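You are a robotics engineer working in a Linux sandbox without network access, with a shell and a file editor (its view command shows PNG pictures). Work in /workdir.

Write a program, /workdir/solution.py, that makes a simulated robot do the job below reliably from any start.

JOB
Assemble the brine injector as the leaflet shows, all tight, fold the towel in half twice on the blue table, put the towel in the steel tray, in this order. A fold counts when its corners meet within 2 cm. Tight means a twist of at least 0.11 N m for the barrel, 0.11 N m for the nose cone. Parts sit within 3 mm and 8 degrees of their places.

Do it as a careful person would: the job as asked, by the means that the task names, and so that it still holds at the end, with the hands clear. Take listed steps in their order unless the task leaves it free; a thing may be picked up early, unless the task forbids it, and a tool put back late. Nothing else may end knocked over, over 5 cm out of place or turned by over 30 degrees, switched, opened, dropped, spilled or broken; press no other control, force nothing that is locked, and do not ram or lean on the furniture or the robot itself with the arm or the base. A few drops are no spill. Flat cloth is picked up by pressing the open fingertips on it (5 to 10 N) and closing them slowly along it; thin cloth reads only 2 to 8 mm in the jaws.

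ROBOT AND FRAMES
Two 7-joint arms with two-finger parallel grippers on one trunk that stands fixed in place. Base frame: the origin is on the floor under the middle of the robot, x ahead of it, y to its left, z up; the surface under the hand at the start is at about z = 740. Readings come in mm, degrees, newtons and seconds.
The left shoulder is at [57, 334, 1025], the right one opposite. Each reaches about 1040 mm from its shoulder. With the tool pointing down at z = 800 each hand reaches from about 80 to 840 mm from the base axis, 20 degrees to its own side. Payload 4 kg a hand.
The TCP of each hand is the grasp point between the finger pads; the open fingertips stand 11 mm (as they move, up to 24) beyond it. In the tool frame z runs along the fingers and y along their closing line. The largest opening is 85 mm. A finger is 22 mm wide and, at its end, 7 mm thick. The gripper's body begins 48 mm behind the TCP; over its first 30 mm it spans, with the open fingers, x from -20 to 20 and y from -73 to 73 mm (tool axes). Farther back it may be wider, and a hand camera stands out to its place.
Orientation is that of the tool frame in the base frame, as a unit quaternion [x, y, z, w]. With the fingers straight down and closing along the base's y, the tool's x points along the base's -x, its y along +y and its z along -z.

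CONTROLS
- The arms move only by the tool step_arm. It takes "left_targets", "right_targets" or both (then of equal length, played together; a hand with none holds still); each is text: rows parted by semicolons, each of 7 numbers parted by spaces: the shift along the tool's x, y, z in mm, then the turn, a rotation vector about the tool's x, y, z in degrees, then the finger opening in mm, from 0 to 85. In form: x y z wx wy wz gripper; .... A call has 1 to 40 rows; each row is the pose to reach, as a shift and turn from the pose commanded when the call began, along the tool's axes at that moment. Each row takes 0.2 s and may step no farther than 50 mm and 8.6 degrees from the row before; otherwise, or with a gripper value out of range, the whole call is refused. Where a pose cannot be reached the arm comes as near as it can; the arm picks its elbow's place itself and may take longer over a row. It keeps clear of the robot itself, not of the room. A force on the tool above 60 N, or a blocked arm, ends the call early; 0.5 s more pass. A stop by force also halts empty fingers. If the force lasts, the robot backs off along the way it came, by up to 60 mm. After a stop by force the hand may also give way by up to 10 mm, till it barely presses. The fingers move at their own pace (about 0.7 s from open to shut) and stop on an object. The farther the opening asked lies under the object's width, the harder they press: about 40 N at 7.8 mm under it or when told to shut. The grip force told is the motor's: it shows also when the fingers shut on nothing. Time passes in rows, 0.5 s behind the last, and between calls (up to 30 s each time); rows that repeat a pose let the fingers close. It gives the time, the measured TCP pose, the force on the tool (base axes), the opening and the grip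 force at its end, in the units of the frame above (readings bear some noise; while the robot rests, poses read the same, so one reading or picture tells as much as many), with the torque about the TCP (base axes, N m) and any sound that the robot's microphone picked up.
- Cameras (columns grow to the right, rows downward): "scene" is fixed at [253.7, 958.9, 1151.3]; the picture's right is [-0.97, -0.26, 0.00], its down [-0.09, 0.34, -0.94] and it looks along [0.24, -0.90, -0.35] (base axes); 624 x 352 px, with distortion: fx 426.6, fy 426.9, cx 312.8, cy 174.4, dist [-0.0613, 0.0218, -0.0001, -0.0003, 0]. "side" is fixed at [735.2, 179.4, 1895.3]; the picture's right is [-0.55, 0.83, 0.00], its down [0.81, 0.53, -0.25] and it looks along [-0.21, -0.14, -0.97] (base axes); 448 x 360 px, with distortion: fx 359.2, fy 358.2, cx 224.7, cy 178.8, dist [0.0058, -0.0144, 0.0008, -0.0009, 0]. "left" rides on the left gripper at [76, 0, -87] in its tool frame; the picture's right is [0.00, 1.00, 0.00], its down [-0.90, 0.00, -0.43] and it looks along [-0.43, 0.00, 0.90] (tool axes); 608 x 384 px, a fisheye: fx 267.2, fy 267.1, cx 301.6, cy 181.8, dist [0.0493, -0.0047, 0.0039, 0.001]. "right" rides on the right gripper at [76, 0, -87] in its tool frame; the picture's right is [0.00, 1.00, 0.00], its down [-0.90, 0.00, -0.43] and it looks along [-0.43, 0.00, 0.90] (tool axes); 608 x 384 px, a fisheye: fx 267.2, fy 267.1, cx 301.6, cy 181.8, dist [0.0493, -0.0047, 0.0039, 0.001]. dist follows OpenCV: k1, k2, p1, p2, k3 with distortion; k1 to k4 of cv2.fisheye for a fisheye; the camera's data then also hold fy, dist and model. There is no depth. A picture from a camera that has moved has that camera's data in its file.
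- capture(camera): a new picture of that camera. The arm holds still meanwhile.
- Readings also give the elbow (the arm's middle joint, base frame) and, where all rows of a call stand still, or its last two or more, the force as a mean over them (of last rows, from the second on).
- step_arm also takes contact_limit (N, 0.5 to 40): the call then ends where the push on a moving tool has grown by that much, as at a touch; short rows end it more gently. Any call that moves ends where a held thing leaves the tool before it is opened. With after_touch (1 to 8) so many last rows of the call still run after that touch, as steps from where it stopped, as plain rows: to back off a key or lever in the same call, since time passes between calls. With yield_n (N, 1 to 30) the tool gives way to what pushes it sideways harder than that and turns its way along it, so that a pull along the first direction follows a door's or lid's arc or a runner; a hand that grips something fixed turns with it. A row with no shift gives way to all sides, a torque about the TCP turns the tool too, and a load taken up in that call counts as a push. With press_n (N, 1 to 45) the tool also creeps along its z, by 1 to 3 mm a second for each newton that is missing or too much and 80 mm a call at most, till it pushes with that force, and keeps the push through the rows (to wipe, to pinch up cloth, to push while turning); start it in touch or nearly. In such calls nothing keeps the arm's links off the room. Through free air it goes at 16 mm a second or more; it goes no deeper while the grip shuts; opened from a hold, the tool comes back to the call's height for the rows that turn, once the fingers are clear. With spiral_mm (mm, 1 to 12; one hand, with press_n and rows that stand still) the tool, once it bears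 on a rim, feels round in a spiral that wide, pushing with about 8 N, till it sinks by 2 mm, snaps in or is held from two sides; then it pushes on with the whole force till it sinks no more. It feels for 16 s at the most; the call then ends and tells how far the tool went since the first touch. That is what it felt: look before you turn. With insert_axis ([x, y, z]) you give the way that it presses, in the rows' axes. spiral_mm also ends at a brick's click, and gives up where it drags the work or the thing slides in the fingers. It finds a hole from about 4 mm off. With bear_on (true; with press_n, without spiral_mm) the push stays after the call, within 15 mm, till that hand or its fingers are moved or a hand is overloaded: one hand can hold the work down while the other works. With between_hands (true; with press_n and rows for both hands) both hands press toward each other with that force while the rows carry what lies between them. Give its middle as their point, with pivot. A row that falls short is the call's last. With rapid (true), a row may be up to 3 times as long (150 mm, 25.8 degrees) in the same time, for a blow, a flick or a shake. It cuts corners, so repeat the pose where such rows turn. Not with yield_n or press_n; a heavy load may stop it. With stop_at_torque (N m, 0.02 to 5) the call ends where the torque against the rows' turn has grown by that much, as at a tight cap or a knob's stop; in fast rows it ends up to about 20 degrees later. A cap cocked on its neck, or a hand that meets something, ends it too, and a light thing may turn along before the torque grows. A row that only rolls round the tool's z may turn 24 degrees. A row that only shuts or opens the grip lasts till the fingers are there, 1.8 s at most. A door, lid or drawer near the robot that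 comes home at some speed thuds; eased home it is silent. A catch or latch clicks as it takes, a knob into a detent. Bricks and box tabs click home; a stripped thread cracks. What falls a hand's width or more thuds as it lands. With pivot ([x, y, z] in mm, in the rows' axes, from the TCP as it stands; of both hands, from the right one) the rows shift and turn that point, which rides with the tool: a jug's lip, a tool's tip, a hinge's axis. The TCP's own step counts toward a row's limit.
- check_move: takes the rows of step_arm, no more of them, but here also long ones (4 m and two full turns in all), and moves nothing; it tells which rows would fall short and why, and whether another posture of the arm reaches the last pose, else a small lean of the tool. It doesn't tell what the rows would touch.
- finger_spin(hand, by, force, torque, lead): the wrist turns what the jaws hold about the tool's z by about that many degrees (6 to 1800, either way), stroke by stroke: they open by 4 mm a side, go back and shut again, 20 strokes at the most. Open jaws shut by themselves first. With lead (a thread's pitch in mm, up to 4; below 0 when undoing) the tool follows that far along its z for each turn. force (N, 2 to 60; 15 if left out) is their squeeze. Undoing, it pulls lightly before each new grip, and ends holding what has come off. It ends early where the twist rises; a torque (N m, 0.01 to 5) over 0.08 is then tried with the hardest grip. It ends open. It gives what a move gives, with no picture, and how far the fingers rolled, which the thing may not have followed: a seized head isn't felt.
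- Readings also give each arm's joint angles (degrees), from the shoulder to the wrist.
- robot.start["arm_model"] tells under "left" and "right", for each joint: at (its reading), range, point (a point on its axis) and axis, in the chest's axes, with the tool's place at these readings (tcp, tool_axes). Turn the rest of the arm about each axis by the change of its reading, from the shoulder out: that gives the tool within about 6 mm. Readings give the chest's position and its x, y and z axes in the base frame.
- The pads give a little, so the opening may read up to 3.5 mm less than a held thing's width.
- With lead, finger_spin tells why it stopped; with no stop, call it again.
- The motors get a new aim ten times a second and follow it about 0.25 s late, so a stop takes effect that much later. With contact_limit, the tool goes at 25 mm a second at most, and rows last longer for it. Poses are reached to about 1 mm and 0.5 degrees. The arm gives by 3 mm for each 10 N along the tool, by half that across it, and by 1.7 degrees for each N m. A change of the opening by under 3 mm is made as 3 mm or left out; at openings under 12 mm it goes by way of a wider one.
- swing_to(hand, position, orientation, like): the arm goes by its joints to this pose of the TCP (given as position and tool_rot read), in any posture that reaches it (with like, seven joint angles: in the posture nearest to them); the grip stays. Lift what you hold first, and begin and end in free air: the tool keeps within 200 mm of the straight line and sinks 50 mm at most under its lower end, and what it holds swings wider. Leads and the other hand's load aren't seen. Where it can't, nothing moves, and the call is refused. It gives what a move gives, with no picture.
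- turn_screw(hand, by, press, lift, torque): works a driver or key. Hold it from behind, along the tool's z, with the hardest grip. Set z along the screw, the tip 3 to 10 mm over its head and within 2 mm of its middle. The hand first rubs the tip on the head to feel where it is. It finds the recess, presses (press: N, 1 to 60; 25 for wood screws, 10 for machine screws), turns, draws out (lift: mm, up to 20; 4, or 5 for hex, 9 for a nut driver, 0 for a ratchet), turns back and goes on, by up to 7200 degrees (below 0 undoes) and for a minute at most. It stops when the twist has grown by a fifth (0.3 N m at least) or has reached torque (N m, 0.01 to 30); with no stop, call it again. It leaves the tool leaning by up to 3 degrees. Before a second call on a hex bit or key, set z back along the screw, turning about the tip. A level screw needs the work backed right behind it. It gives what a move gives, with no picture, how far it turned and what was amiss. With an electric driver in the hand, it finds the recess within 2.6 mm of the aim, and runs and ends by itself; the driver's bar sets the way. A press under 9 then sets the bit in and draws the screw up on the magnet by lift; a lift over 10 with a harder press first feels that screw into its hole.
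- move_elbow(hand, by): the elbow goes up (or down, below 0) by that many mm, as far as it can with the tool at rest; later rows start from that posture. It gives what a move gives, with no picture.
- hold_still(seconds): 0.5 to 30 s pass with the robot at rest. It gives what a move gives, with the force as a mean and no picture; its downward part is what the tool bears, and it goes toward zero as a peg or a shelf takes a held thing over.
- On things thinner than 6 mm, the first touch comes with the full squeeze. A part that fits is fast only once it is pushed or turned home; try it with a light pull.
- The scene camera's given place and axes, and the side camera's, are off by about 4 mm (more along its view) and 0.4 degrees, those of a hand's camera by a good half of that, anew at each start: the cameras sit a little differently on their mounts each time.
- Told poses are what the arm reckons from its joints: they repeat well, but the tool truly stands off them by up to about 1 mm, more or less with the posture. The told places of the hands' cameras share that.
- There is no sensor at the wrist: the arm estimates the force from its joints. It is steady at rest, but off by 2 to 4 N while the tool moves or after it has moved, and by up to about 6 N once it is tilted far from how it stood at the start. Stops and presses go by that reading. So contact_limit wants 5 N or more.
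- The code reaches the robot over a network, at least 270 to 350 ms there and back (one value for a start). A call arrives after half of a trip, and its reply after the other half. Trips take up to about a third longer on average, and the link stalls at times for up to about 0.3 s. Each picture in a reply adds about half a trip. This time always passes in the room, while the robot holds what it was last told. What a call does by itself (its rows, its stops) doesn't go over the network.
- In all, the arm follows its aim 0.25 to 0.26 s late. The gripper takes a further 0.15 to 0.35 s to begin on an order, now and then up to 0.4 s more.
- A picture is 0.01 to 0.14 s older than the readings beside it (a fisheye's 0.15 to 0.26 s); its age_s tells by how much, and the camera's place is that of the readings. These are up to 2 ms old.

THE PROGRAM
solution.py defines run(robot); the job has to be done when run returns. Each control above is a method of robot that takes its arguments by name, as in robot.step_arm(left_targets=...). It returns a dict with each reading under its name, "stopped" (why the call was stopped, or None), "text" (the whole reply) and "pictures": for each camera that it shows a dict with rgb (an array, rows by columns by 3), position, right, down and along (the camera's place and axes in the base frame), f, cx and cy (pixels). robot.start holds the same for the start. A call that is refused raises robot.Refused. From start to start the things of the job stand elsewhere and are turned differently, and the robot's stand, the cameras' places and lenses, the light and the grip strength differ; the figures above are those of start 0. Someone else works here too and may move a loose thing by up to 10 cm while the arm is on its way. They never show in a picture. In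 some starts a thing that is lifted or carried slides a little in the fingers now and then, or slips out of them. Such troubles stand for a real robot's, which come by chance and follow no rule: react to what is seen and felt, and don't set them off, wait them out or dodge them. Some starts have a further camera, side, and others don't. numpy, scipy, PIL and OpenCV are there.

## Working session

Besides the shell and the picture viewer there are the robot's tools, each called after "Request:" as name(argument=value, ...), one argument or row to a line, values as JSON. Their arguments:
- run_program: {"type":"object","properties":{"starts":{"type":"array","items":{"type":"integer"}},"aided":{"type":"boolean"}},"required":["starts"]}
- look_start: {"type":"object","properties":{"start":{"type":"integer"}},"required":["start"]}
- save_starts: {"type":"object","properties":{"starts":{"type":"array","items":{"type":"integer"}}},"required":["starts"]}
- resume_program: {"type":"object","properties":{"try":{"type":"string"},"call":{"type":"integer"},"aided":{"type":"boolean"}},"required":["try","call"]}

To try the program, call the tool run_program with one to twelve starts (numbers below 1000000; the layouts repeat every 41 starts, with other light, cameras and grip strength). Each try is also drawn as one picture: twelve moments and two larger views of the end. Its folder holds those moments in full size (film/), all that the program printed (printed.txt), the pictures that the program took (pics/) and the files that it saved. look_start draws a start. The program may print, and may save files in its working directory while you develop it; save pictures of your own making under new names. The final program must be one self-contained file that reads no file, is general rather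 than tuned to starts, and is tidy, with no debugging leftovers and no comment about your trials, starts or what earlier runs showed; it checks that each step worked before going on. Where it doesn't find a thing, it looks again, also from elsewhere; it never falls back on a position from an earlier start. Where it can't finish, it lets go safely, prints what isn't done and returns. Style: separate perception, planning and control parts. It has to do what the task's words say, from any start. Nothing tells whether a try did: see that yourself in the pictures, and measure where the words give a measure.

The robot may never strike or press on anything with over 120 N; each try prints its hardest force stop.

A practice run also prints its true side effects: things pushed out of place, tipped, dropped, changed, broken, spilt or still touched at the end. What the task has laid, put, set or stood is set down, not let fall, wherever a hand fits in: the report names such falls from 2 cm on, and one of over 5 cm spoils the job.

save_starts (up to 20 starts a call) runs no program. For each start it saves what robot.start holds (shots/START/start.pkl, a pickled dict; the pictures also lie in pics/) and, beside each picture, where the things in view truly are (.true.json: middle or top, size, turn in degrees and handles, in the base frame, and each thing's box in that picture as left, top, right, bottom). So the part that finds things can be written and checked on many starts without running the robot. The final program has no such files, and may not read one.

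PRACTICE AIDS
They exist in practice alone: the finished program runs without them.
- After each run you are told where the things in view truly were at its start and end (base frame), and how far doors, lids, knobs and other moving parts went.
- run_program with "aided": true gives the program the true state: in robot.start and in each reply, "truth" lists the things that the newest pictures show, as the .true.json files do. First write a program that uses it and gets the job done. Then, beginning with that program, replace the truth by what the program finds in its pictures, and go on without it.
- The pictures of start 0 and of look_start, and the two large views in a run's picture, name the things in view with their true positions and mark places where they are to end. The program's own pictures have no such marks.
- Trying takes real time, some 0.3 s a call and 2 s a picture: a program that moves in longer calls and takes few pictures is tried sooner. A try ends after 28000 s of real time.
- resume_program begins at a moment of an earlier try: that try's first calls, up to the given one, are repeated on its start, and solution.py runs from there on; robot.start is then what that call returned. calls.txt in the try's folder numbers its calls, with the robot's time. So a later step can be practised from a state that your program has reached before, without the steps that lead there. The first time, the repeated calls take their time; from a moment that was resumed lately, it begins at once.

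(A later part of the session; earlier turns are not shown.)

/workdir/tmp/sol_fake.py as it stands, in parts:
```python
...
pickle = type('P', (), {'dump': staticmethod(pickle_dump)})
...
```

```bash
cd /workdir && grep -n "align(" src/*.py; cat src/g_parts.py
```

```text
src/a_geom.py:64:def align(a, b):
src/e_fit.py:14:    frame = align(Z, towards)
src/g_parts.py:163:            R = align(body.axis, Z * np.sign(body.axis[2]) if upright else body.axis * [1, 1, 0]) @ body.pose.R
src/h_plan2.py:191:    R = align(old.R[:, 2], axis) @ old.R


# ---------------------------------------------------------------------------
# Perception: the parts
# ---------------------------------------------------------------------------

def known_edges(view, bodies):
    """How far the edges of these bodies' boxes account for each of the view's edges."""
    drawn = np.zeros(view.edges.shape, np.uint8)
    for body, piece in ((body, piece) for body in bodies for piece in body.shape.pieces if isinstance(piece, Box)):
        for i, j in ((i, i | bit) for i in range(8) for bit in (1, 2, 4) if not i & bit):
            points = body.pose @ np.linspace(piece.vertices[i], piece.vertices[j], 2 + int(body.shape.extent / 30))
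            for a, b in itertools.pairwise(view.project(points)):
                if norm(b - a) < 200:
                    cv2.line(drawn[(round(bearing(b - a) / 30) + 3) % 6], np.int32(a + 0.5), np.int32(b + 0.5), 1, 5)
    return (drawn | np.roll(drawn, 1, 0) | np.roll(drawn, -1, 0)) * np.float32(0.85)


class Evidence:
    """What one view says for and against a part at each pixel, given the other things that are known."""

    def __init__(self, view, part, things):
        self.view, self.part = view, part
        others = {name: body for name, body in things.items() if name not in ("table", "table top", "board", part.name)}
        self.hiding = [*view.hiding, *(body for name, body in others.items() if name != "towel")]
        taken = view.silhouette([body for name, body in others.items() if name in PART_NAMED], 1) | ~view.open_to_view
        stand = view.silhouette([things["stand"]], 1)
        cluttered = view.silhouette([others[name] for name in ("towel", "leaflet", "leaflet's foot", "tray") if name in others], 12)
        self.edges = view.edges * np.float32(view.open_to_view)
        if part.colour in GREYS:
            cluttered |= ~view.silhouette([things["table top"]])
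            self.edges = self.edges * (1 - known_edges(view, [things[name] for name in ("stand", "board", "table top")]))
            self.edges *= np.where(taken | cluttered, np.float32(0.25), np.float32(1))
        self.regions = {}
        for colour in {piece.colour or part.colour for piece in part.pieces}:
            region = 2 * (self.shine(stand) if colour == "steel" else view.likeness(colour)) - 1
            doubtful = cluttered if colour in GREYS else (cluttered | stand) & (region < 0)
            self.regions[colour] = np.where(taken | doubtful, np.float32(-0.1), region)

    def shine(self, stand):
        """Steel is grey or full of glints; against the stand it is the cooler of the two."""
        warmth = self.view.tint[..., 0] - self.view.tint[..., 1]
        cooler = under(warmth, np.median(warmth[stand]) - 0.045, 0.03) if stand.any() else 0
        grey = self.view.likeness("steel") * np.where(stand, np.maximum(cooler, 0.4), 1)
        return np.float32(np.maximum(grey, over(cv2.GaussianBlur(self.edges.max(0), (0, 0), 2.5), 0.65, 0.12)))

    def scores(self, R, middles):
        """How well the part, turned as R, fits with its middle at each of these nearby points."""
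        shape, view, centre = self.part.shape, self.view, middles.mean(0)
        pose = Pose(centre - R @ shape.middle, R)
        points, outwards, owners = outline(shape, pose, view.pose.p, spacing=shape.extent / 8)
        rim = view.project(points)
        normals = units(view.project(points + outwards) - rim)
        shifts = (view.project(middles) - view.project(centre))[:, None]
        height, width = view.light.shape

        def cells(pixels):
            moved = np.rint(pixels + shifts).astype(int)
            return np.clip(moved[..., 1], 0, height - 1), np.clip(moved[..., 0], 0, width - 1)

        directions = np.rint(np.degrees(np.arctan2(normals[:, 1], normals[:, 0])) / 30).astype(int) % 6
        total = self.edges[(directions, *cells(rim))].sum(1)
        for i, piece in enumerate(shape.pieces):
            region, own = self.regions[piece.colour or self.part.colour], owners == i
            core = (rim[own] + view.project(pose @ piece.vertices.mean(0))) / 2
            total += (region[cells(rim[own] - 1.6 * normals[own])] + region[cells(core)]).sum(1) / 2
            total -= np.maximum(region[cells(rim[own] + 2.2 * normals[own])], 0).sum(1)
        return total / (2 * max(len(rim), 1))


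def ends_agree(part, body, view, hiding):
    """Above zero where a part with a blind hole shows a dark end and a full end where it should."""
    agreement = 0.0
    for end, side in ((0, -1), (body.shape.height, 1)):
        spots = body.pose @ (end * Z + 0.45 * part.bore * Lathe.CIRCLE[::6])
        facing = side * body.axis @ unit(view.pose.p - spots[0])
        if part.bore and facing > 0.2 and not hidden(spots, view.pose.p, hiding).any():
            own = view.light[view.silhouette([body])]
            brightness = sample(view.light, view.project(spots[None])).mean() / np.percentile(own, 60) if len(own) else 0.7
            agreement += side * np.clip((brightness - max(0.8 - 0.8 * facing, 0.45)) / 0.15, -1, 1) * min(facing / 0.6, 1) ** 2
    return agreement


def upended(part, pose):
    return pose @ Pose(part.shape.height * Z, turn(Y, 180))


def match(evidence, body, reaches):
    """Fit a part's body to the views within its play; returns how well they then bear it out."""
    support = fit([Sighting(e.view, body, hiding=e.hiding, spacing=max(1.0, body.shape.extent / 22)) for e in evidence], reaches)
    return 0.4 * support + np.mean([0.6 * e.scores(body.pose.R, body.middle[None])[0]
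                                    + 0.12 * ends_agree(e.part, body, e.view, e.hiding) for e in evidence])


def lies_of(part):
    """The ways in which a part may be turned where it rests, each with how unusual that is."""
    length = part.shape.extent
    lies = []
    for tilt in (0, 25, 50, 75, 90, 105, 130, 155, 180)[:5 if part.either_way_up else 9]:
        if (part.wings and tilt not in (0, 90, 180)) or (length > 20 and part is not CONE and tilt in (25, 50, 130, 155)):
            continue
        step = 360 if tilt in (0, 180) and not part.wings else 12 if length > 20 and tilt in (0, 75, 90, 105, 180) else 30
        span = 180 if (part.wings and tilt != 90) or (part.either_way_up and tilt == 90) else 360
        lies += [(turn(Z, yaw) @ turn(Y, tilt), 0.03 * (tilt % 90 > 0) + 0.02 * (tilt > 110)) for yaw in range(0, span, step)]
    return lies


def level_under(point, things):
    """The height of what a thing at this point rests on."""
    tops = [things[name].pose.p[2] + things[name].shape.pieces[0].high[2] for name in ("board", "stand", "tray") if name in things
            and things[name].shape.pieces[0].distance(things[name].pose.inverse() @ vec(*point[:2], TABLE_Z + 2)) < 0]
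    return max(tops, default=TABLE_Z)


def resting(part, middle, R, level):
    """The pose of a part turned as R, its middle over a point, its lowest point on a level."""
    lowest = ((part.shape.vertices - part.shape.middle) @ R[2]).min()
    return Pose(vec(*middle[:2], level - lowest) - R @ part.shape.middle, R)


def recognise(part, views, spot, things, reach):
    """The part as it best fits the pictures within reach of a spot, and its score."""
    views = [view for view in views if sample(np.float32(view.open_to_view), view.project(spot[None, None]))[0, 0] > 0.5]
    views = sorted(views, key=lambda view: norm(view.pose.p - spot))[:3]
    if not views:
        return None, 0.0
    evidence = [Evidence(view, part, things) for view in views]
    props = [body for name, body in things.items() if name not in ("table top", "towel", "pegs", part.name)]
    offsets = lattice(*[spaced(-reach, reach, max(2, reach / 11))] * 2, (0, 11))
    guesses = []
    for R, oddness in lies_of(part):
        middles = resting(part, spot, R, TABLE_Z) @ part.shape.middle + offsets
        scores = np.mean([e.scores(R, middles) for e in evidence], axis=0) - oddness
        guesses.append((scores.max(), Pose(middles[scores.argmax()] - R @ part.shape.middle, R)))
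    guesses.sort(key=lambda guess: -guess[0])

    def footing(body):
        """How far a body is from what bears it, and whether it leans with nothing under its upper half."""
        points = body.pose @ part.shape.samples(6)
        heights = np.min([thing.distance(points) for thing in props], axis=0)
        feet = (points[heights < max(heights.min(), 0) + 3] - body.middle) @ unit(body.axis * [1, 1, 0])
        return heights.min(), abs(wrap(angle_between(body.axis, Z), 90)) > 14 and not feet.min() - 1 < 0 < feet.max() + 1

    def judged(pose, play):
        body = part.at(pose, play)
        score = match(evidence, body, (5, 3, 2, 1.5))
        gap, falling = footing(body)
        toppled = part.shape.height < 35 and not part.either_way_up and body.axis[2] < 0.5
        return score - 0.03 * max(abs(gap) - 2, 0) - 0.04 * toppled - 0.15 * falling, body

    starts, results = [], []
    for rough, pose in guesses:
        if len(starts) < 4 and rough > guesses[0][0] - 0.15 and all(angle_between(pose.R[:, 2], s.R[:, 2]) > 40 for s in starts):
            starts.append(pose)
    if part.name in things and norm((things[part.name].middle - spot)[:2]) < reach:
        starts.append(things[part.name].pose)
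    for pose in starts:
        score, body = judged(pose, (5, 5, 4, 12, 12, 12))
        results.append((score - 0.025, body))
        tilt = angle_between(body.axis, Z)
        if abs(wrap(tilt, 90)) < 15:
            upright = round(tilt / 90) != 1
            R = align(body.axis, Z * np.sign(body.axis[2]) if upright else body.axis * [1, 1, 0]) @ body.pose.R
            results.append(judged(resting(part, body.middle, R, level_under(body.middle, things)), (5, 5, 0.3, 0, 0, 12)))
    score, body = max(results, key=lambda result: result[0])
    sight, gap = unit(unit(body.middle - views[0].pose.p) - Z), footing(body)[0]
    return part.at(body.pose.shifted(sight * gap * (0 < gap < 5))), score


def likely_spots(part, views, things, count=6):
    """Places on the table where the pictures show a patch of the part's colour."""
    def shown(view):
        leaflet = view.silhouette([things["leaflet"], things["leaflet's foot"]], 12)
        return np.maximum(Evidence(view, part, things).regions[part.colour], 0) * ~leaflet

    top = TopView(views, shown, TABLE_Z + 14, step=3.0)
    inside = np.abs(things["table top"].pose.inverse() @ top.points) < TABLE_TOP.vertices.max(0) + (-9, -9, 99)
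    patches, girth = np.nan_to_num(top.values) * inside.all(-1), np.ptp(part.pieces[0].vertices, axis=0).min()
    strength = ndimage.gaussian_filter(patches, girth / 8) - 0.8 * ndimage.gaussian_filter(patches, part.shape.extent / 2)
    spots = []
    while len(spots) < count and strength.max() > 0.07:
        peak = top.points[np.unravel_index(strength.argmax(), strength.shape)]
        near = np.linalg.norm(top.points - peak, axis=-1) < 1.4 * part.shape.extent + 8
        spots.append(np.average(top.points[near], axis=0, weights=np.maximum(strength[near], 1e-4) ** 2))
        strength[near] = 0
    return spots


def search(part, views, things, doubt):
    """The best match for the part anywhere on the table, and its score less the doubt of its place."""
    spots = [things["board"].pose @ vec(*side * vec(*part.holder), 20) for side in (1, -1) if part.holder]
    spots += likely_spots(part, views, things)
    if part.colour == "steel":
        spots += [things["stand"].pose @ vec(x, y, 20) for x in (-45, 5) for y in (-30, 30)]
    best = None, 0.0
    for spot in spots:
        body, score = recognise(part, views, spot, things, 14 + 0.4 * part.shape.extent)
        remoteness = max(min(norm(view.pose.p - spot) for view in views) - 380, 0) / 800
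        if body:
            best = max(best, (body, score - remoteness - doubt(body)), key=lambda found: found[1])
        if best[1] > 0.62:
            break
    return best


class StandViews:
    """Pictures of the stand from the working hand and the helping hand, their cameras set right by what is known there."""

    def __init__(self, views, things, part, pose):
        self.part, stand, bearer = part, things["stand"], things[part.bearer]
        self.target = stand if bearer is stand else bearer.at(bearer.pose, (0.6, 0.6, 0.8, 0.15, 0.15, 0))
        cover = Body(Shape(*(Box(piece.vertices.min(0) - 1.5, piece.vertices.max(0) + 1.5) for piece in part.pieces)), pose)
        self.cameras = list(zip(views[::-1], (loose_mount(1.5, 0.2), loose_mount(0.7, 0.1))))
        self.others = [body for name, body in things.items() if name not in ("table", "table top", "board", part.name)]
        self.known = [Sighting(view, body, mount, [*view.hiding, cover, *(b for b in self.others if b is not own)], spacing, weight)
                      for view, mount in self.cameras
                      for body, own, spacing, weight in ((self.target, bearer, 1.0, 1.0), (stand, stand, 3.0, 0.15))]
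        fit(self.known, (7, 5, 3, 2))

    def mouth(self):
        """Where the part's lower end first meets what takes it."""
        part = self.part
        return self.target.pose @ (vec(part.place, 0, part.entry) if part.bearer == "stand" else self.target.shape.height * Z)

    def sightings(self, body, steady=False):
        return [Sighting(view, body, Body(None, mount.pose, frame=mount.frame) if steady else mount, [*view.hiding, *self.others], 0.8)
                for view, mount in self.cameras]

    def best_fit(self, guesses, reaches):
        """Of these (body, doubt) the one that fits best, moved on to its outline, and its support less its doubt."""
        return max(((body, fit(self.sightings(body, True), reaches) - doubt) for body, doubt in guesses), key=lambda found: found[1])

    def held(self, pose, tool):
        """The held part near the pose that it should have. It may have slid or swung between the pads."""
        part, pads = self.part, tool @ Pose(12 * Z)
        if part.sheer:
            return part.at(pose)
        body, support = self.best_fit([(part.at(pose, (2, 0.5, 2, 0.3, 0.45, 0.45), pads), 0)], (3.5, 2.5, 2, 1.5))
        if support < 0.62:
            slides = [pads @ Pose(vec(x, 0, z), turn(Y, swing)) @ pads.inverse() for x, z, swing in itertools.chain(
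                lattice((-5, 0, 5), (-5, 0, 5, 10), [0]), lattice([0], (0, 6), (-30, -20, -10, 10, 20, 30)))]
            slid = self.best_fit([(part.at(slide @ pose, (3, 0.5, 3, 0.3, 2, 0.6), pads), 0.1) for slide in slides], (6, 4, 2.5, 1.5))
            body, support = max((body, support), slid, key=lambda found: found[1])
        if support < 0.27:
            return part.at(pose)
        fit(self.known + self.sightings(body), (2, 1.5))
        wrong_way = sum(ends_agree(part, body, view, view.hiding) for view, _ in self.cameras) < -0.6
        return part.at(upended(part, body.pose)) if wrong_way else body

    def seated(self, pose):
        """The part on the stand at or above this pose, and its support."""
        guesses = [(self.part.at(pose.shifted(rise * Z), (0.7, 0.7, 3, 0.2, 0.2, 1)), rise / 150) for rise in (0, 5, 10)]
        return self.best_fit(guesses, (4, 2.5, 2, 1.5))
```

```bash
cd /workdir && ls runs/020_start136 | head -20; cat tools/lv.sh; cat exp/dbg.py | head -80; grep -n -m12 -i "fall short\|refus" runs/020_start136/printed.txt | cut -c1-420
```

```text
calls.txt
film
film.png
log.txt
pics
printed.txt
solution.py
start.pkl
v001_left_survey.pkl
v002_right_survey.pkl
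v003_left_survey.pkl
v004_left_survey.pkl
v005_left_survey.pkl
v006_left_survey.pkl
v007_left_survey.pkl
v008_left_plunger-look.pkl
v009_left_plunger-look.pkl
v010_left_plunger-align.pkl
v011_right_plunger-align.pkl
v012_left_plunger-done.pkl
#!/bin/bash
# lv.sh run start [from-regex] [to-regex]: compact log
f=$(printf 'runs/%03d_start%d/log.txt' $1 $2)
sed -n "/${3:-.}/,/${4:-ZZZZ}/p" /workdir/$f | sed -E "s/(left|right) joints allow a turn about the tool's z of: \[[^]]*\]//g; s/: the force on the tool changed by as much as was asked; the commanded pose now lies on the row's line, as far along as the tool got/ TOUCH/; s/step_arm //; s/\{'contact_limit': ([0-9.]+)\}/cl\1/; s/ +/ /g"


# ---- practice only ----
import pickle, time, traceback
np.set_printoptions(precision=1, suppress=True, linewidth=170)
LOG = open('log.txt', 'w')
TRUTH = {}
COUNT = [0]
TAG = ['']
PART = {p.name: p for p in PARTS}
def log(*a): print(*a, file=LOG, flush=True)
def take_truth(r):
    for t in r.get('truth') or []:
        TRUTH[{'steel tray': 'tray'}.get(t['name'], t['name'])] = t
class Spy:
    def __init__(self, robot):
        self.robot, self.start, self.Refused = robot, robot.start, robot.Refused
        self.last = robot.start; self.n = 0; self.rig = None
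        take_truth(robot.start)
        pickle.dump(robot.start, open('start.pkl', 'wb'))
    def __getattr__(self, name):
        def call(**kw):
            t0 = self.last.get('t', 0)
            try:
                r = getattr(self.robot, name)(**kw)
            except self.robot.Refused as e:
                log('REFUSED', name, {k: v for k, v in kw.items() if 'targets' not in k}, e); raise
            self.n += 1
            take_truth(r)
            if name == 'capture' and kw['camera'] == 'scene': pass
            elif name == 'capture':
                COUNT[0] += 1
                state = {k: v for k, v in self.last.items() if k not in ('pictures', 'text', 'truth', 'arm_model')}
                extra = {}
                if self.rig:
                    extra = dict(things={k: (b.pose.p, b.pose.R) for k, b in self.rig.things.items()},
                                 mounts={a.name: (a.mount.p, a.mount.R) for a in self.rig.arms},
                                 loads={a.name: a.load and (a.load.pose.p, a.load.pose.R) for a in self.rig.arms},
                                 table=dict(self.rig.table_colours))
                f = 'v%03d_%s_%s.pkl' % (COUNT[0], kw['camera'], TAG[0].replace(' ', '-'))
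                pickle.dump({'pic': r['pictures'][kw['camera']], 'state': state, 'truth': r.get('truth'), **extra}, open(f, 'wb'))
                log('  #%d %s' % (self.n, f))
            elif name == 'check_move':
                if 'every row is in reach' not in r['text']: log('  #%d check' % self.n, r['text'][:300])
            elif 'left_position' in r:
                dq = max(np.abs(np.array(r[h + '_joint angles']) - self.last[h + '_joint angles']).max() for h in ('left', 'right'))
                self.last = r
                hands = [h for h in ('left', 'right') if kw.get('hand') == h or h + '_targets' in kw] or ['left']
                text = [l for l in r['text'].split('\n') if l and not l.startswith(('t:', 'left_', 'right_', 'chest', 'truth')) and 'joints allow a turn' not in l]
                opts = {k: v for k, v in kw.items() if 'targets' not in k and k not in ('hand', 'position', 'orientation', 'like')}
                log('  #%d %s t=%.1f' % (self.n, name, r['t']), *['%s %s F%s w%.1f' % (h[0], np.array(r[h + '_position']), np.array(r[h + '_ft_force']), r[h + '_gripper_width']) for h in hands],
                    opts or '', 'rows %d' % (1 + [v for k, v in kw.items() if 'targets' in k][0].count(';')) if name == 'step_arm' else '', 'q%d' % dq, ' '.join(text)[:400], ('dq %.0f' % np.abs(np.array(r[kw['hand'] + '_joint angles']) - kw['like']).max()) if 'like' in kw else '')
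            return r
        return call
def true_body(name):
    t = TRUTH[name]; shape = PART[name].shape
    yaw = t['yaw'] + (90 if name in ('plunger', 'winged cap') else 0)
    R = turn(Z, yaw) @ turn(Y, t['tilt'])
    p = resting(PART[name], t['centre'], R, max(740, t['foot_top_z'][0])); q = Pose(np.array(t['centre']) - R @ shape.middle, R)
    return PART[name].at(p if abs(p.p[2] - q.p[2]) < 1.1 else q)
```

```bash
cd /workdir && sed -n 268,290p src/h_plan.py; cat src/b_kin.py; cat tmp/fk7.py | head -60; cat tools/dry.sh
```

```text
def viewpoint(target, distance, R, above=8.0):
    """The tool pose, turned as R, whose camera has the target so many degrees above the middle of its picture."""
    return Pose(target - distance * (R @ CAMERA.R @ turn(X, above) @ Z) - R @ CAMERA.p, R)


def unseen(points, pose, bodies):
    """The share of the points that these bodies hide from the camera of a hand at this pose."""
    return hidden(points, pose @ CAMERA.p, bodies).mean()


def through(poses, counts):
    """Poses on the straight lines between these, so many on each."""
    return [a.towards(b, (i + 1) / count) for (a, b), count in zip(itertools.pairwise(poses), counts) for i in range(count)]


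def paces(paths, step, turn_by):
    """How many steps each leg takes where several paths are run in the same time."""
    needs = [[max(a.gap(b) / vec(step, turn_by)) for a, b in itertools.pairwise(path)] for path in paths]
    return np.maximum(np.ceil(np.max(needs, axis=0)), 1).astype(int)

def turns(axes, angles):
    """Rotation matrices for arrays of unit axes and angles."""
    return Rotation.from_rotvec(axes * np.asarray(angles, float)[..., None], degrees=True).as_matrix()


def signed_angles(a, b, axis):
    return np.degrees(np.arctan2((np.cross(a, b) * axis).sum(-1), (a * b).sum(-1)))


def units(v):
    return v / np.maximum(np.linalg.norm(v, axis=-1, keepdims=True), 1e-9)


class Kinematics:
    """One arm: shoulder, elbow and wrist, with the elbow free to swivel."""

    SWIVELS = np.arange(-100.0, 101.0, 5.0)

    def __init__(self, start, name):
        model = start["arm_model"][name]
        chest = Pose(start["chest position"], Rotation.from_matrix(np.array(start["chest axes"]).T).as_matrix())
        self.at = np.array(model["at"], float)
        self.limits = np.array(model["range"], float)
        self.points = chest @ model["point"]
        self.axes = units(np.array(model["axis"], float) @ chest.R.T)
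        self.tool = chest @ Pose(model["tcp"], Rotation.from_matrix(np.array(model["tool_axes"]).T).as_matrix())
        shoulder, elbow, wrist = self.points[[1, 3, 5]]
        self.shoulder = vec(*self.points[0, :2], shoulder[2])
        self.outward = np.sign(shoulder[1])
        self.upper, self.fore, self.hand = norm(elbow - shoulder), norm(wrist - elbow), norm(self.tool.p - wrist)
        links = [Z, unit(elbow - shoulder), unit(wrist - elbow), self.tool.R[:, 2]]
        self.senses = np.ones(7)
        self.senses[::2] = [np.sign(self.axes[2 * i] @ links[i]) for i in range(4)]
        bends = np.sign(self.at[1::2])
        self.senses[1::2] = bends * [np.sign(self.axes[2 * i + 1] @ np.cross(links[i], links[i + 1])) for i in range(3)]
        self.zero = np.zeros(7)
        self.zero = self.at - self._angles(*(v[None] for v in links[1:3]), self.tool.R[None], bends)[0]

    def _angles(self, upper, fore, R, bends):
        """Joint angles from the directions of the links and the way (1 or -1) that shoulder, elbow and wrist bend."""
        links = [Z, upper, fore, R[..., 2] + 0 * fore]
        hinges = [bend * units(np.cross(*pair)) for bend, pair in zip(bends, itertools.pairwise(links))]
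        hand = links[3]
        angles = [signed_angles(Y, hinges[0], Z), signed_angles(Z, upper, hinges[0]),
                  signed_angles(hinges[0], hinges[1], upper), signed_angles(upper, fore, hinges[1]),
                  signed_angles(hinges[1], hinges[2], fore), signed_angles(fore, hand, hinges[2]),
                  signed_angles(hinges[2], R[..., 1], hand)]
        return wrap(np.stack(angles, -1) * self.senses + self.zero)

    def forward(self, joints):
        """Tool positions, tool orientations and the (shoulder, elbow, wrist) points for rows of joint angles."""
        joints = np.atleast_2d(joints)
        R, p = np.tile(np.eye(3), (len(joints), 1, 1)), np.zeros((len(joints), 3))
        skeleton = []
        for i in range(7):
            if i % 2:
                skeleton.append(R @ self.points[i] + p)
            step = turns(self.axes[i], joints[:, i] - self.at[i])
            p = p + np.einsum("nij,nj->ni", R, self.points[i] - step @ self.points[i])
            R = R @ step
        return R @ self.tool.p + p, R @ self.tool.R, np.stack(skeleton, 1)

    def postures(self, poses):
        """For each pose, the joint angles of all swivels and both wrist flips, and what each costs (inf: no such)."""
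        R = np.array([pose.R for pose in poses])[:, None]
        reach = np.array([pose.p for pose in poses]) - self.hand * R[:, 0, :, 2] - self.shoulder
        span = np.linalg.norm(reach, axis=-1, keepdims=True)
        along = reach / span
        aside = units(np.cross(Z, along))
        above = np.cross(along, aside)
        lead = (self.upper ** 2 - self.fore ** 2 + span ** 2) / (2 * span)
        radius = np.sqrt(np.maximum(self.upper ** 2 - lead ** 2, 1.0))
        swivel = np.radians(self.SWIVELS)[None, :, None]
        elbow = (lead * along)[:, None] + radius[:, None] * (
            np.cos(swivel) * above[:, None] + np.sin(swivel) * self.outward * aside[:, None])
        upper, fore = units(elbow), units(reach[:, None] - elbow)
        joints = np.concatenate([self._angles(upper, fore, R, (1, 1, flip)) for flip in (1, -1)], 1)
        room = np.minimum(joints - self.limits[:, 0], self.limits[:, 1] - joints)
        cost = (np.maximum(1 - (room - 3) / vec(25, 20, 25, 25, 35, 14, 25), 0) ** 2).sum(-1) * 3
        cost += ((np.tile(self.SWIVELS, 2) - 15) / 45) ** 2
        cost += 3 * np.maximum(1 - np.abs(joints[..., 5]) / 30, 0) ** 2 + 2.5 * (joints[..., 5] < 0)
        cost += 2 * np.maximum(1 - joints[..., 1] / 15, 0) ** 2
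        cost[(room.min(-1) < 3) | (span > self.upper + self.fore - 4)] = np.inf
        return joints, cost
exec(open('/workdir/exp/e16.py').read())
CAP_S = 2500
_h3 = TowelWork.handle
def handle(self, options, outline):
    r = _h3(self, options, outline)
    if r and r.pinch is CARRY: CLOTH.update(pose=on_table(*self.spot[:2], bearing(self.spine)))
    return r
TowelWork.handle = handle
#!/bin/bash
# dry.sh EXTRA STARTS... : dry run on the kinematic stand-in
cd /workdir; X=$1; shift; [ "$X" = - ] && X=
tools/build.sh exp/e8.py exp/which.py tmp/fk3.py $X >/dev/null; cp solution.py tmp/sol_fake.py
SOL=/workdir/tmp/sol_fake.py tools/par.sh tools/fake.py "$@" 2>&1 | grep -v "^At the\|^FAIL\|^The " | cut -c1-400
```

```bash
cd /workdir && grep -n "check\|REFUSED" runs/020_start136/log.txt | head -14 | cut -c1-420; L=$(grep -n "REFUSED" runs/020_start136/log.txt | head -1 | cut -d: -f1); sed -n "$((L-22)),$((L+6))p" runs/020_start136/log.txt | cut -c1-260; python - <<'E'
import pickle
s=pickle.load(open('/workdir/runs/020_start136/start.pkl','rb'))
print(s['arm_model']['right']['range'])
E
```

```text
2:  #1 check right hand would fall short: row 23, 24, 25, 26 (row 23: joint 6, 7 at its end (1 is at the shoulder); short by 3.0 mm and 115.0 degrees; another posture of the arm reaches the last pose)
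3:  #2 check right hand would fall short: row 23, 24, 25, 26 (row 23: joint 6, 7 at its end (1 is at the shoulder); short by 3.0 mm and 115.0 degrees; another posture of the arm reaches the last pose)
124:  #83 check right hand would fall short: row 18, 19, 20, 21, 22, 23, 24, 25 (row 18: joint 4, 7 at its end (1 is at the shoulder); short by 15.0 mm and 104.0 degrees; another posture of the arm reaches the last pose)
126:  #86 check right hand would fall short: row 19, 20, 21, 22, 23, 24, 25, 26 (row 19: joint 4 at its end (1 is at the shoulder); short by 15.0 mm and 98.0 degrees; another posture of the arm reaches the last pose)
132:REFUSED swing_to {'hand': 'right', 'position': [370.4745856189328, 58.98264036176201, 910.4162044995967], 'like': [115.81189674390743, 66.75391636275089, 38.678968195009844, 130.18618576489484, 106.81018261039344, 54.138865186950426, 162.1447414235737], 'orientation': [0.7309698269877656, 0.09623400338396605, 0.6698104397350121, -0.08818221730122633]} it found no way there; nothing moved
158:  #106 check right hand would fall short: row 27 (row 27: joint 4 at its end (1 is at the shoulder); short by 15.0 mm and 256.0 degrees; another posture of the arm reaches the last pose)
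159:  #107 check right hand would fall short: row 27 (row 27: joint 4 at its end (1 is at the shoulder); short by 15.0 mm and 256.0 degrees; another posture of the arm reaches the last pose)
160:REFUSED swing_to {'hand': 'right', 'position': [347.7589742837486, 30.59170606370772, 970.6], 'like': [111.8023650807549, 51.23043066690042, 27.66741110148604, 137.38601908159848, 104.09587462199227, 66.69113074564945, 171.29528138412525], 'orientation': [0.7298927136560595, 0.09698574414333941, 0.6709013847441314, -0.08798706685168937]} it found no way there; nothing moved
161:  #108 check right hand would fall short: row 27 (row 27: joint 4 at its end (1 is at the shoulder); short by 15.0 mm and 256.0 degrees; another posture of the arm reaches the last pose)
162:REFUSED swing_to {'hand': 'right', 'position': [347.7589742837486, 30.59170606370772, 970.6], 'like': [111.8023650807549, 51.23043066690042, 27.66741110148604, 137.38601908159848, 104.09587462199227, 66.69113074564945, 171.29528138412525], 'orientation': [0.7298927136560595, 0.09698574414333941, 0.6709013847441314, -0.08798706685168937]} it found no way there; nothing moved
163:  #109 check right hand would fall short: row 27 (row 27: joint 4 at its end (1 is at the shoulder); short by 15.0 mm and 256.0 degrees; another posture of the arm reaches the last pose)
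164:REFUSED swing_to {'hand': 'right', 'position': [347.7589742837486, 30.59170606370772, 970.6], 'like': [111.8023650807549, 51.23043066690042, 27.66741110148604, 137.38601908159848, 104.09587462199227, 66.69113074564945, 171.29528138412525], 'orientation': [0.7298927136560595, 0.09698574414333941, 0.6709013847441314, -0.08798706685168937]} it found no way there; nothing moved
165:  #110 check right hand would fall short: row 27 (row 27: joint 4 at its end (1 is at the shoulder); short by 15.0 mm and 256.0 degrees; another posture of the arm reaches the last pose)
166:REFUSED swing_to {'hand': 'right', 'position': [347.7589742837486, 30.59170606370772, 970.6], 'like': [111.8023650807549, 51.23043066690042, 27.66741110148604, 137.38601908159848, 104.09587462199227, 66.69113074564945, 171.29528138412525], 'orientation': [0.7298927136560595, 0.09698574414333941, 0.6709013847441314, -0.08798706685168937]} it found no way there; nothing moved
  #71 v018_left_dose-collar-done.pkl
  #72 v019_right_dose-collar-done.pkl
SEATED dose collar [531.  120.2  28.4] rise 1.7 sup 0.74 truth [530.0, 120.0, 775.0] t0 y108 z[768.0, 782.0]
===== return spring seat t=168
STEP cpu 0.7 left return spring seat (0, 0) hold [ 0.   0.  42.1] costs [0.5 0.  2.7] open 26.5 26.5 pick z [-0. -0. -1.] place z [ 0.  0. -1.]
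  #74 step_arm t=173.1 l [472.5 314.  835.4] F[ 1.2  0.2 -0.1] w34.0  rows 7 q35  
  #75 v020_left_return-spring-look.pkl
  #77 step_arm t=177.1 l [471.1 302.1 837.1] F[-0.6  1.  -1.3] w26.9  rows 11 q34  
  #78 v021_left_return-spring-look.pkl
  #79 step_arm t=180.7 l [470.2 301.7 799.4] F[ 0.1  0.1 -0.4] w26.9 {'contact_limit': 8} rows 8 q6  
  #80 step_arm t=182.7 l [470.2 301.6 791.4] F[ 0.3 -0.7  0.7] w26.9 {'contact_limit': 6.0} rows 6 q2  
  #81 step_arm t=184.2 l [470.3 301.6 791.6] F[ 0.3 -0.7  0.9] w13.9  rows 1 q0  
  #82 step_arm t=186.0 l [470.3 301.5 832.2] F[ 0.5 -0.1 -1.6] w13.9  rows 5 q6  
TAKEN width 13.9
  #83 check right hand would fall short: row 18, 19, 20, 21, 22, 23, 24, 25 (row 18: joint 4, 7 at its end (1 is at the shoulder); short by 15.0 mm and 104.0 degrees; another posture of the arm reaches the last pose)
  #85 step_arm t=191.9 l [529.9 119.4 947.3] F[-0.5  0.2  0.6] w13.9  rows 14 q60  
  #86 check right hand would fall short: row 19, 20, 21, 22, 23, 24, 25, 26 (row 19: joint 4 at its end (1 is at the shoulder); short by 15.0 mm and 98.0 degrees; another posture of the arm reaches the last pose)
  #87 swing_to t=195.2 r [ 602.  -146.6 1131.8] F[-4.5 -4.5 -2.3] w85.2   q27  dq 1
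  #88 swing_to t=198.5 r [ 379.9  -99.4 1169.7] F[-2.4 -5.4 -1. ] w85.2   q50  dq 1
  #89 swing_to t=201.7 r [ 199.8 -160.   929.1] F[-1.4 -1.3 -1.3] w85.2   q42  dq 1
  #90 swing_to t=204.8 r [ 241.1 -332.3  857.1] F[-1.6  2.7  0.4] w85.2   q42  dq 1
  #91 swing_to t=208.2 r [ 427.7 -238.2  895.6] F[ 3.   2.7 -0.2] w85.2   q43  dq 3
REFUSED swing_to {'hand': 'right', 'position': [370.4745856189328, 58.98264036176201, 910.4162044995967], 'like': [115.81189674390743, 66.75391636275089, 38.678968195009844, 130.18618576489484, 106.81018261039344, 54.138865186950426, 162.1447414235737], 'orien
  #93 step_arm t=211.8 r [388.5  82.9 860.6] F[ 2.6 -2.4 -1. ] w85.2  rows 10 q43  
  #94 step_arm t=213.9 l [529.8 119.7 922.1] F[ 0.  -0.5  0.2] w13.9 {'contact_limit': 8} rows 6 q3  
   bottom [529.9 119.8 140. ] 
  #95 v022_left_return-spring-align.pkl
  #96 v023_right_return-spring-align.pkl
HELD return spring [529.8 119.7 894. ] [-0. -0.  1.] change [0. 0. 0.] [-0.  0. -0.] off [ 0.4  0.2 -9.2] known [0.66, 0.58, 0.73, 0.91] cpu 0.0 truth [530.0, 120.0, 895.0] t0 y-173 z[881.0, 909.0]
[[-175.0, 175.0], [-126.0, 126.0], [-175.0, 175.0], [2.0, 145.0], [-175.0, 175.0], [-117.0, 117.0], [-175.0, 175.0]]
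```

```bash
cd /workdir && cat src/g_towel.py; grep -c "has no way" runs/019_*/printed.txt runs/020_*/printed.txt | grep -v ":0"
```

```text
# ---------------------------------------------------------------------------
# Perception: the towel
# ---------------------------------------------------------------------------

TOWEL, STRIPES = vec(350, 290), np.array([9, 8])
CELL = TOWEL / STRIPES
FRINGE = 3.0  # by which the outline in a picture is wider than the cloth


def overhangs(view, foot, way, inward):
    """How far two layers of cloth reach along a way from the foot of the fingers that lift them.

    The longer one ends where the table shows, and the top one half a square beyond its last stripe."""
    pixels = view.project(vec(*foot[:2], TABLE_Z + 4) + lattice(range(-4, 29, 4), range(40, 170)).reshape(9, -1, 2) @ [inward, way])
    counts = 30 + (sample(view.likeness("cloth"), pixels)[:, 30:] > 0.5).cumprod(1).sum(1)
    stripes = [row[max(count, 43) - np.arange(1, 43)] for row, count in zip(sample(view.likeness("stripe"), pixels), counts)]
    last_stripe = 10 + ndimage.uniform_filter1d(np.median(stripes, axis=0), 7, mode="constant")[10:].argmax()
    return 40 + np.median(counts) - vec(0, max(last_stripe - CELL[1] / 2 - FRINGE, 0))


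def squares_of(crossings, red_at):
    """The squares of the check, as indices of four crossings anticlockwise."""
    links = {i: [] for i in range(len(crossings))}
    for i, j in spatial.cKDTree(crossings).query_pairs(49):
        if norm(crossings[i] - crossings[j]) > 24 and red_at(np.linspace(crossings[i], crossings[j], 9)[None]).min() > 0.45:
            links[i].append(j)
            links[j].append(i)
    squares = []
    for a, near in links.items():
        for b, d in itertools.permutations(near, 2):
            for c in set(links[b]) & set(links[d]) - {a}:
                p, q, r, s = crossings[[a, b, c, d]]
                if np.cross(q - p, s - p)[2] > 0.8 * norm(q - p) * norm(s - p) and norm(p + r - q - s) < 9:
                    squares.append((a, b, c, d))
    return squares


def patches_of(squares):
    """Group squares that share sides. Each patch gives its crossings' indices, and its squares, by complex place."""
    beside, patches = {square[:2]: square for square in squares}, []
    while beside:
        a, b = next(iter(beside))
        nodes, cells, sides = {0j: a, 1 + 0j: b}, set(), [(0j, 1 + 0j)]
        for p, q in sides:
            square = beside.pop((nodes[p], nodes[q]), ())
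            places = (p, q, q + 1j * (q - p), p + 1j * (q - p))
            if square and all(nodes[place] == i if place in nodes else i not in nodes.values() for place, i in zip(places, square)):
                nodes.update(zip(places, square))
                cells.add(sum(places) / 4)
                for k in range(4):
                    beside.pop((square[k - 1], square[k]), None)
                    sides.append((places[k], places[k - 1]))
        patches.append((nodes, cells))
    return sorted(patches, key=lambda patch: -len(patch[1]))


class Weave:
    """A patch of the towel that lies open. Places count stripes from the patch's first, along the towel's length and width."""

    def __init__(self, outline, crossings, nodes, cells):
        self.points = crossings[list(nodes.values())]
        places, cells = (np.array([(z.real, z.imag) for z in group]) for group in (nodes, cells))
        self.places, self.cells = places - places.min(0), cells - places.min(0)
        pitches = [np.percentile([norm(crossings[nodes[z + step]] - crossings[i]) for z, i in nodes.items() if z + step in nodes], 65)
                   for step in (1, 1j)]
        if np.argmax(pitches + 99 * (self.places.max(0) >= STRIPES[1])):
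            self.places, self.cells = self.places[:, ::-1], self.cells[:, ::-1]
        self.last = self.places.max(0)
        self.hems = np.array([[self.hem_share(outline, axis, end) for end in (0, 1)] for axis in (0, 1)])

    def frame(self, place):
        """Rows: the point at a place, and the steps from there to the next stripes."""
        offsets = self.places - place
        weights = np.exp(-0.5 * (offsets ** 2).sum(1, keepdims=True) / 0.8) + 1e-3
        return np.linalg.lstsq(weights * np.pad(offsets, ((0, 0), (1, 0)), constant_values=1), weights * self.points, rcond=None)[0]

    def hem_share(self, outline, axis, end):
        """Along how much of its whole length the first or last stripe has the cloth's edge half a square beyond it."""
        frames = np.array([self.frame(place) for place in self.places[self.places[:, axis] == end * self.last[axis]]])
        probes = frames[:, None, 0] + (2 * end - 1) * vec(0.28, 0.72, 1.0)[:, None] * frames[:, None, 1 + axis]
        cloth = outline.value("cloth", probes) > 0.5
        return np.where(outline.in_view(probes)[:, 1], ~cloth[:, 1:].any(1), 0.75)[cloth[:, 0]].sum() / STRIPES[1 - axis]

    def strips(self, axis):
        """Each row of squares that runs along an axis, as its place across and its first and last stripe."""
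        rows = [self.cells[self.cells[:, 1 - axis] == across, axis] for across in np.arange(0.5, self.last[1 - axis])]
        return [(across + 0.5, row.min() - 0.5, row.max() + 0.5) for across, row in enumerate(rows)]


class Outline:
    """The towel in one view, laid on the table's plane: its edge, run through anticlockwise, and its open patches."""

    STEP = 1.5

    def __init__(self, view, things, centre, reach=330.0):
        self.view, self.level = view, TABLE_Z + 2
        self.points, self.weaves, self.area = np.zeros((0, 3)), [], 0.0
        grid = np.stack(np.meshgrid(*[np.arange(-reach, reach, self.STEP)] * 2, [0], indexing="ij"), -1)[:, :, 0]
        grid += vec(*centre[:2], self.level)
        others = [body for name, body in things.items() if name not in ("table", "table top", "towel", "tray", "barred")]
        self.open = np.float32(view.without(*others).open_to_view & ~view.silhouette(others, 1))
        self.top = things["table top"]
        stripes, white = self.value("stripe", grid), self.value("white", grid)
        before_tray = sample(np.float32(view.silhouette([things["tray"]], 5)), view.project(grid)) > 0
        cloth = np.where(before_tray, cv2.morphologyEx(stripes, cv2.MORPH_CLOSE, disc(18)),
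                         cv2.GaussianBlur(self.value("cloth", grid), (0, 0), 1.0)) > 0.5
        cloth = cv2.morphologyEx(np.uint8(cloth & self.in_view(grid)), cv2.MORPH_OPEN, disc(2))
        count, labels = cv2.connectedComponents(cloth)
        striped = ndimage.sum(np.minimum(*(cv2.blur(layer, (17, 17)) for layer in (stripes, white))), labels, range(count))
        if count < 2 or striped[1:].max() < 150:
            return
        towel = labels == 1 + striped[1:].argmax()
        contour = max(cv2.findContours(np.uint8(towel), cv2.RETR_EXTERNAL, cv2.CHAIN_APPROX_NONE)[0], key=len)
        self.area = cv2.contourArea(contour) * self.STEP ** 2
        self.trace(grid[contour[:, 0, 1], contour[:, 0, 0]])
        blurred = cv2.GaussianBlur(stripes, (0, 0), 3.2)
        crossings = grid[ndimage.binary_dilation(towel, disc(3)) & (blurred == ndimage.maximum_filter(blurred, 11)) & (blurred > 0.45)]
        patches = patches_of(squares_of(crossings, functools.partial(self.value, "stripe")))
        self.weaves = [Weave(self, crossings, *patch) for patch in patches[:3]]

    def value(self, colour, points):
        return sample(self.view.likeness(colour), self.view.project(points))

    def in_view(self, points):
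        on_top = (np.abs(self.top.pose.inverse() @ points) < TABLE_TOP.vertices.max(0) - [5, 5, -99]).all(-1)
        return on_top & (sample(self.open, self.view.project(points)) > 0.9)

    def trace(self, ring):
        """Lay evenly spaced points on the edge of the cloth."""
        ring = ring[::-1] if np.cross(ring, np.roll(ring, -1, 0))[:, 2].sum() < 0 else ring
        for settle in (True, False):
            ring = ndimage.gaussian_filter1d(ring, 1.5, axis=0, mode="wrap")
            run = np.append(0, np.cumsum(np.linalg.norm(np.roll(ring, -1, 0) - ring, axis=1)))
            ring = np.stack([np.interp(np.arange(0, run[-1], self.STEP), run, np.append(k, k[0])) for k in ring.T], 1)
            self.normals = np.cross(units(ndimage.gaussian_filter1d(ring, 3, axis=0, order=1, mode="wrap")), Z)
            if settle:
                inside = self.value("cloth", ring[:, None] + self.normals[:, None] * np.linspace(-3.5, 3.5, 15)[:, None])
                ring = ring + self.normals * (7.5 * inside.mean(1) - 3.75)[:, None]
        self.points = ring
        self.free = self.in_view(ring[:, None] + 7 * self.normals[:, None])[:, 0]

    def corners(self):
        """Bends of the edge that may be the towel's own corners, best first: (the chance of that, point, the ways of its two sides)."""
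        local, found = lattice(*[np.arange(4.0, 38, 2)] * 2), []
        patterns = np.exp(-0.5 * (np.abs(local - lattice(*[(17, 20, 23)] * 2)[:, None]).min(-1) / 4.5) ** 2)
        patterns = units(patterns - patterns.mean(1, keepdims=True))
        for i in np.flatnonzero(self.free)[::2]:
            sides = self.points[(i + np.outer((1, -1), range(4, 22))) % len(self.points)]
            ways, (first, second) = units(sides[:, 9:].mean(1) - sides[:, :9].mean(1)), sides.mean(1)
            if np.cross(*ways)[2] > 0.7:
                vertex = first + ways[0] * np.cross(second - first, ways[1])[2] / np.cross(*ways)[2]
                red = self.value("stripe", (vertex + local @ ways)[None])[0]
                likeness = (patterns @ unit(red - red.mean())).max() - norm(vertex - self.points[i]) / 40
                found.append((np.interp(likeness, (-1, 0.5, 0.65, 0.85, 1), (0, 0.2, 0.68, 0.96, 1)), self.points[i], ways))
        found.sort(key=lambda corner: -corner[0])
        return [corner for k, corner in enumerate(found) if all(norm(corner[1] - better[1]) > 25 for better in found[:k])]

    def farthest_from(self, points):
        """The point of the edge that is farthest from all of these, and the ways of the edge from there."""
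        i = spatial.distance.cdist(self.points, points).min(1).argmax()
        return self.points[i], units(self.points.take((i + 25, i - 25), 0, mode="wrap") - self.points[i])

    def fault(self, weave, places):
        """How far, at worst, the edge is from some places of a weave."""
        return spatial.distance.cdist([weave.frame(place)[0] for place in places], self.points).min(1).max()

    def rectangle(self, way):
        """The rectangle that fits best: its pose, with x as near to this way as may be, its depth that way and its width."""
        yaw = np.angle(((self.normals[self.free] @ (1, 1j, 0)) ** 4).sum(), deg=True) / 4
        yaw = bearing(way) + wrap(yaw - bearing(way), 90)
        ways = np.array([heading(yaw + 90 * i) for i in range(4)])
        reaches = np.array([np.median(self.points[np.argsort(self.normals @ way)[-len(self.points) // 7:]] @ way) for way in ways])
        return on_table(*((reaches[:2] - reaches[2:]) / 2 @ ways[:2])[:2], yaw), *reaches[:2] + reaches[2:]

    def tip(self, pose, side):
        """How far a folded towel reaches at the left (1) or right (-1) end of its open edge, in its rectangle's frame."""
        ring = (pose.inverse() @ self.points)[:, :2] * (-1, side)
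        distances = np.linalg.norm(ring - np.percentile(ring, 85, axis=0), axis=1)
        return (np.percentile(ring[distances < distances.min() + 30], 90, axis=0) - FRINGE) * (-1, side)

    def open_ends(self, pose):
        """The right and left end of that edge: of the outline, and of the top layer."""
        weave, tips = self.weaves[0], np.array([self.tip(pose, side) for side in (-1, 1)])
        tops = (pose.inverse() @ [weave.frame(place)[0] for place in lattice(*((-0.5, last + 0.5) for last in weave.last))])[:, :2]
        return np.array([tips, tops[spatial.distance.cdist(tips, tops).argmin(1)]])

    def fold_gap(self, way, spine, depth):
        """How far apart the corners are of a towel that was folded to these sizes, with its spine lying this way.

        Layers that don't match make the outline too large at the open edge, or stand out from under the top one."""
        pose, deep, wide = self.rectangle(way)
        if not self.weaves or abs(deep - depth) > 40 or abs(wide - spine) > 40:
            return np.inf
        tips, tops = self.open_ends(pose)
        uncovered = np.linalg.norm(tops - tips, axis=1)
        return max(math.hypot(np.ptp(tips[:, 1]) - spine, 2 * (deep / 2 - FRINGE - tips[:, 0].min() - depth)),
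                   uncovered.max() if spine > 200 else uncovered.min())

    def share_in(self, tray):
        return (np.abs(tray.pose.inverse() @ self.points) < TRAY.vertices.max(0) + 3).all(1).mean()

    def body(self, height):
        (x, y), sizes, yaw = cv2.minAreaRect(np.float32(self.points[:, :2]))
        return Body(Shape(Box(vec(*sizes, 0) / -2, vec(*sizes, 2 * height) / 2)), on_table(x, y, yaw))

    def likeness_near(self, point, view):
        """How well a later view agrees with this one round a point (1 at best), or None where it shows too little."""
        spots = vec(*point[:2], self.level) + lattice(*[np.arange(-51, 52, 3.0)] * 2, [0])[None]
        seen = self.in_view(spots) & (sample(np.float32(view.open_to_view), view.project(spots)) > 0.9)
        if seen.sum() < 150:
            return None

        def pattern(view, spots):
            layers = np.array([sample(view.likeness(colour), view.project(spots))[seen] for colour in ("stripe", "cloth")])
            return unit((layers - layers.mean(1, keepdims=True)).ravel())

        before = pattern(self.view, spots)
        return max(before @ pattern(view, spots + shift) for shift in lattice(*[(-6, -3, 0, 3, 6)] * 2, [0]))
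runs/020_start136/printed.txt:14
```

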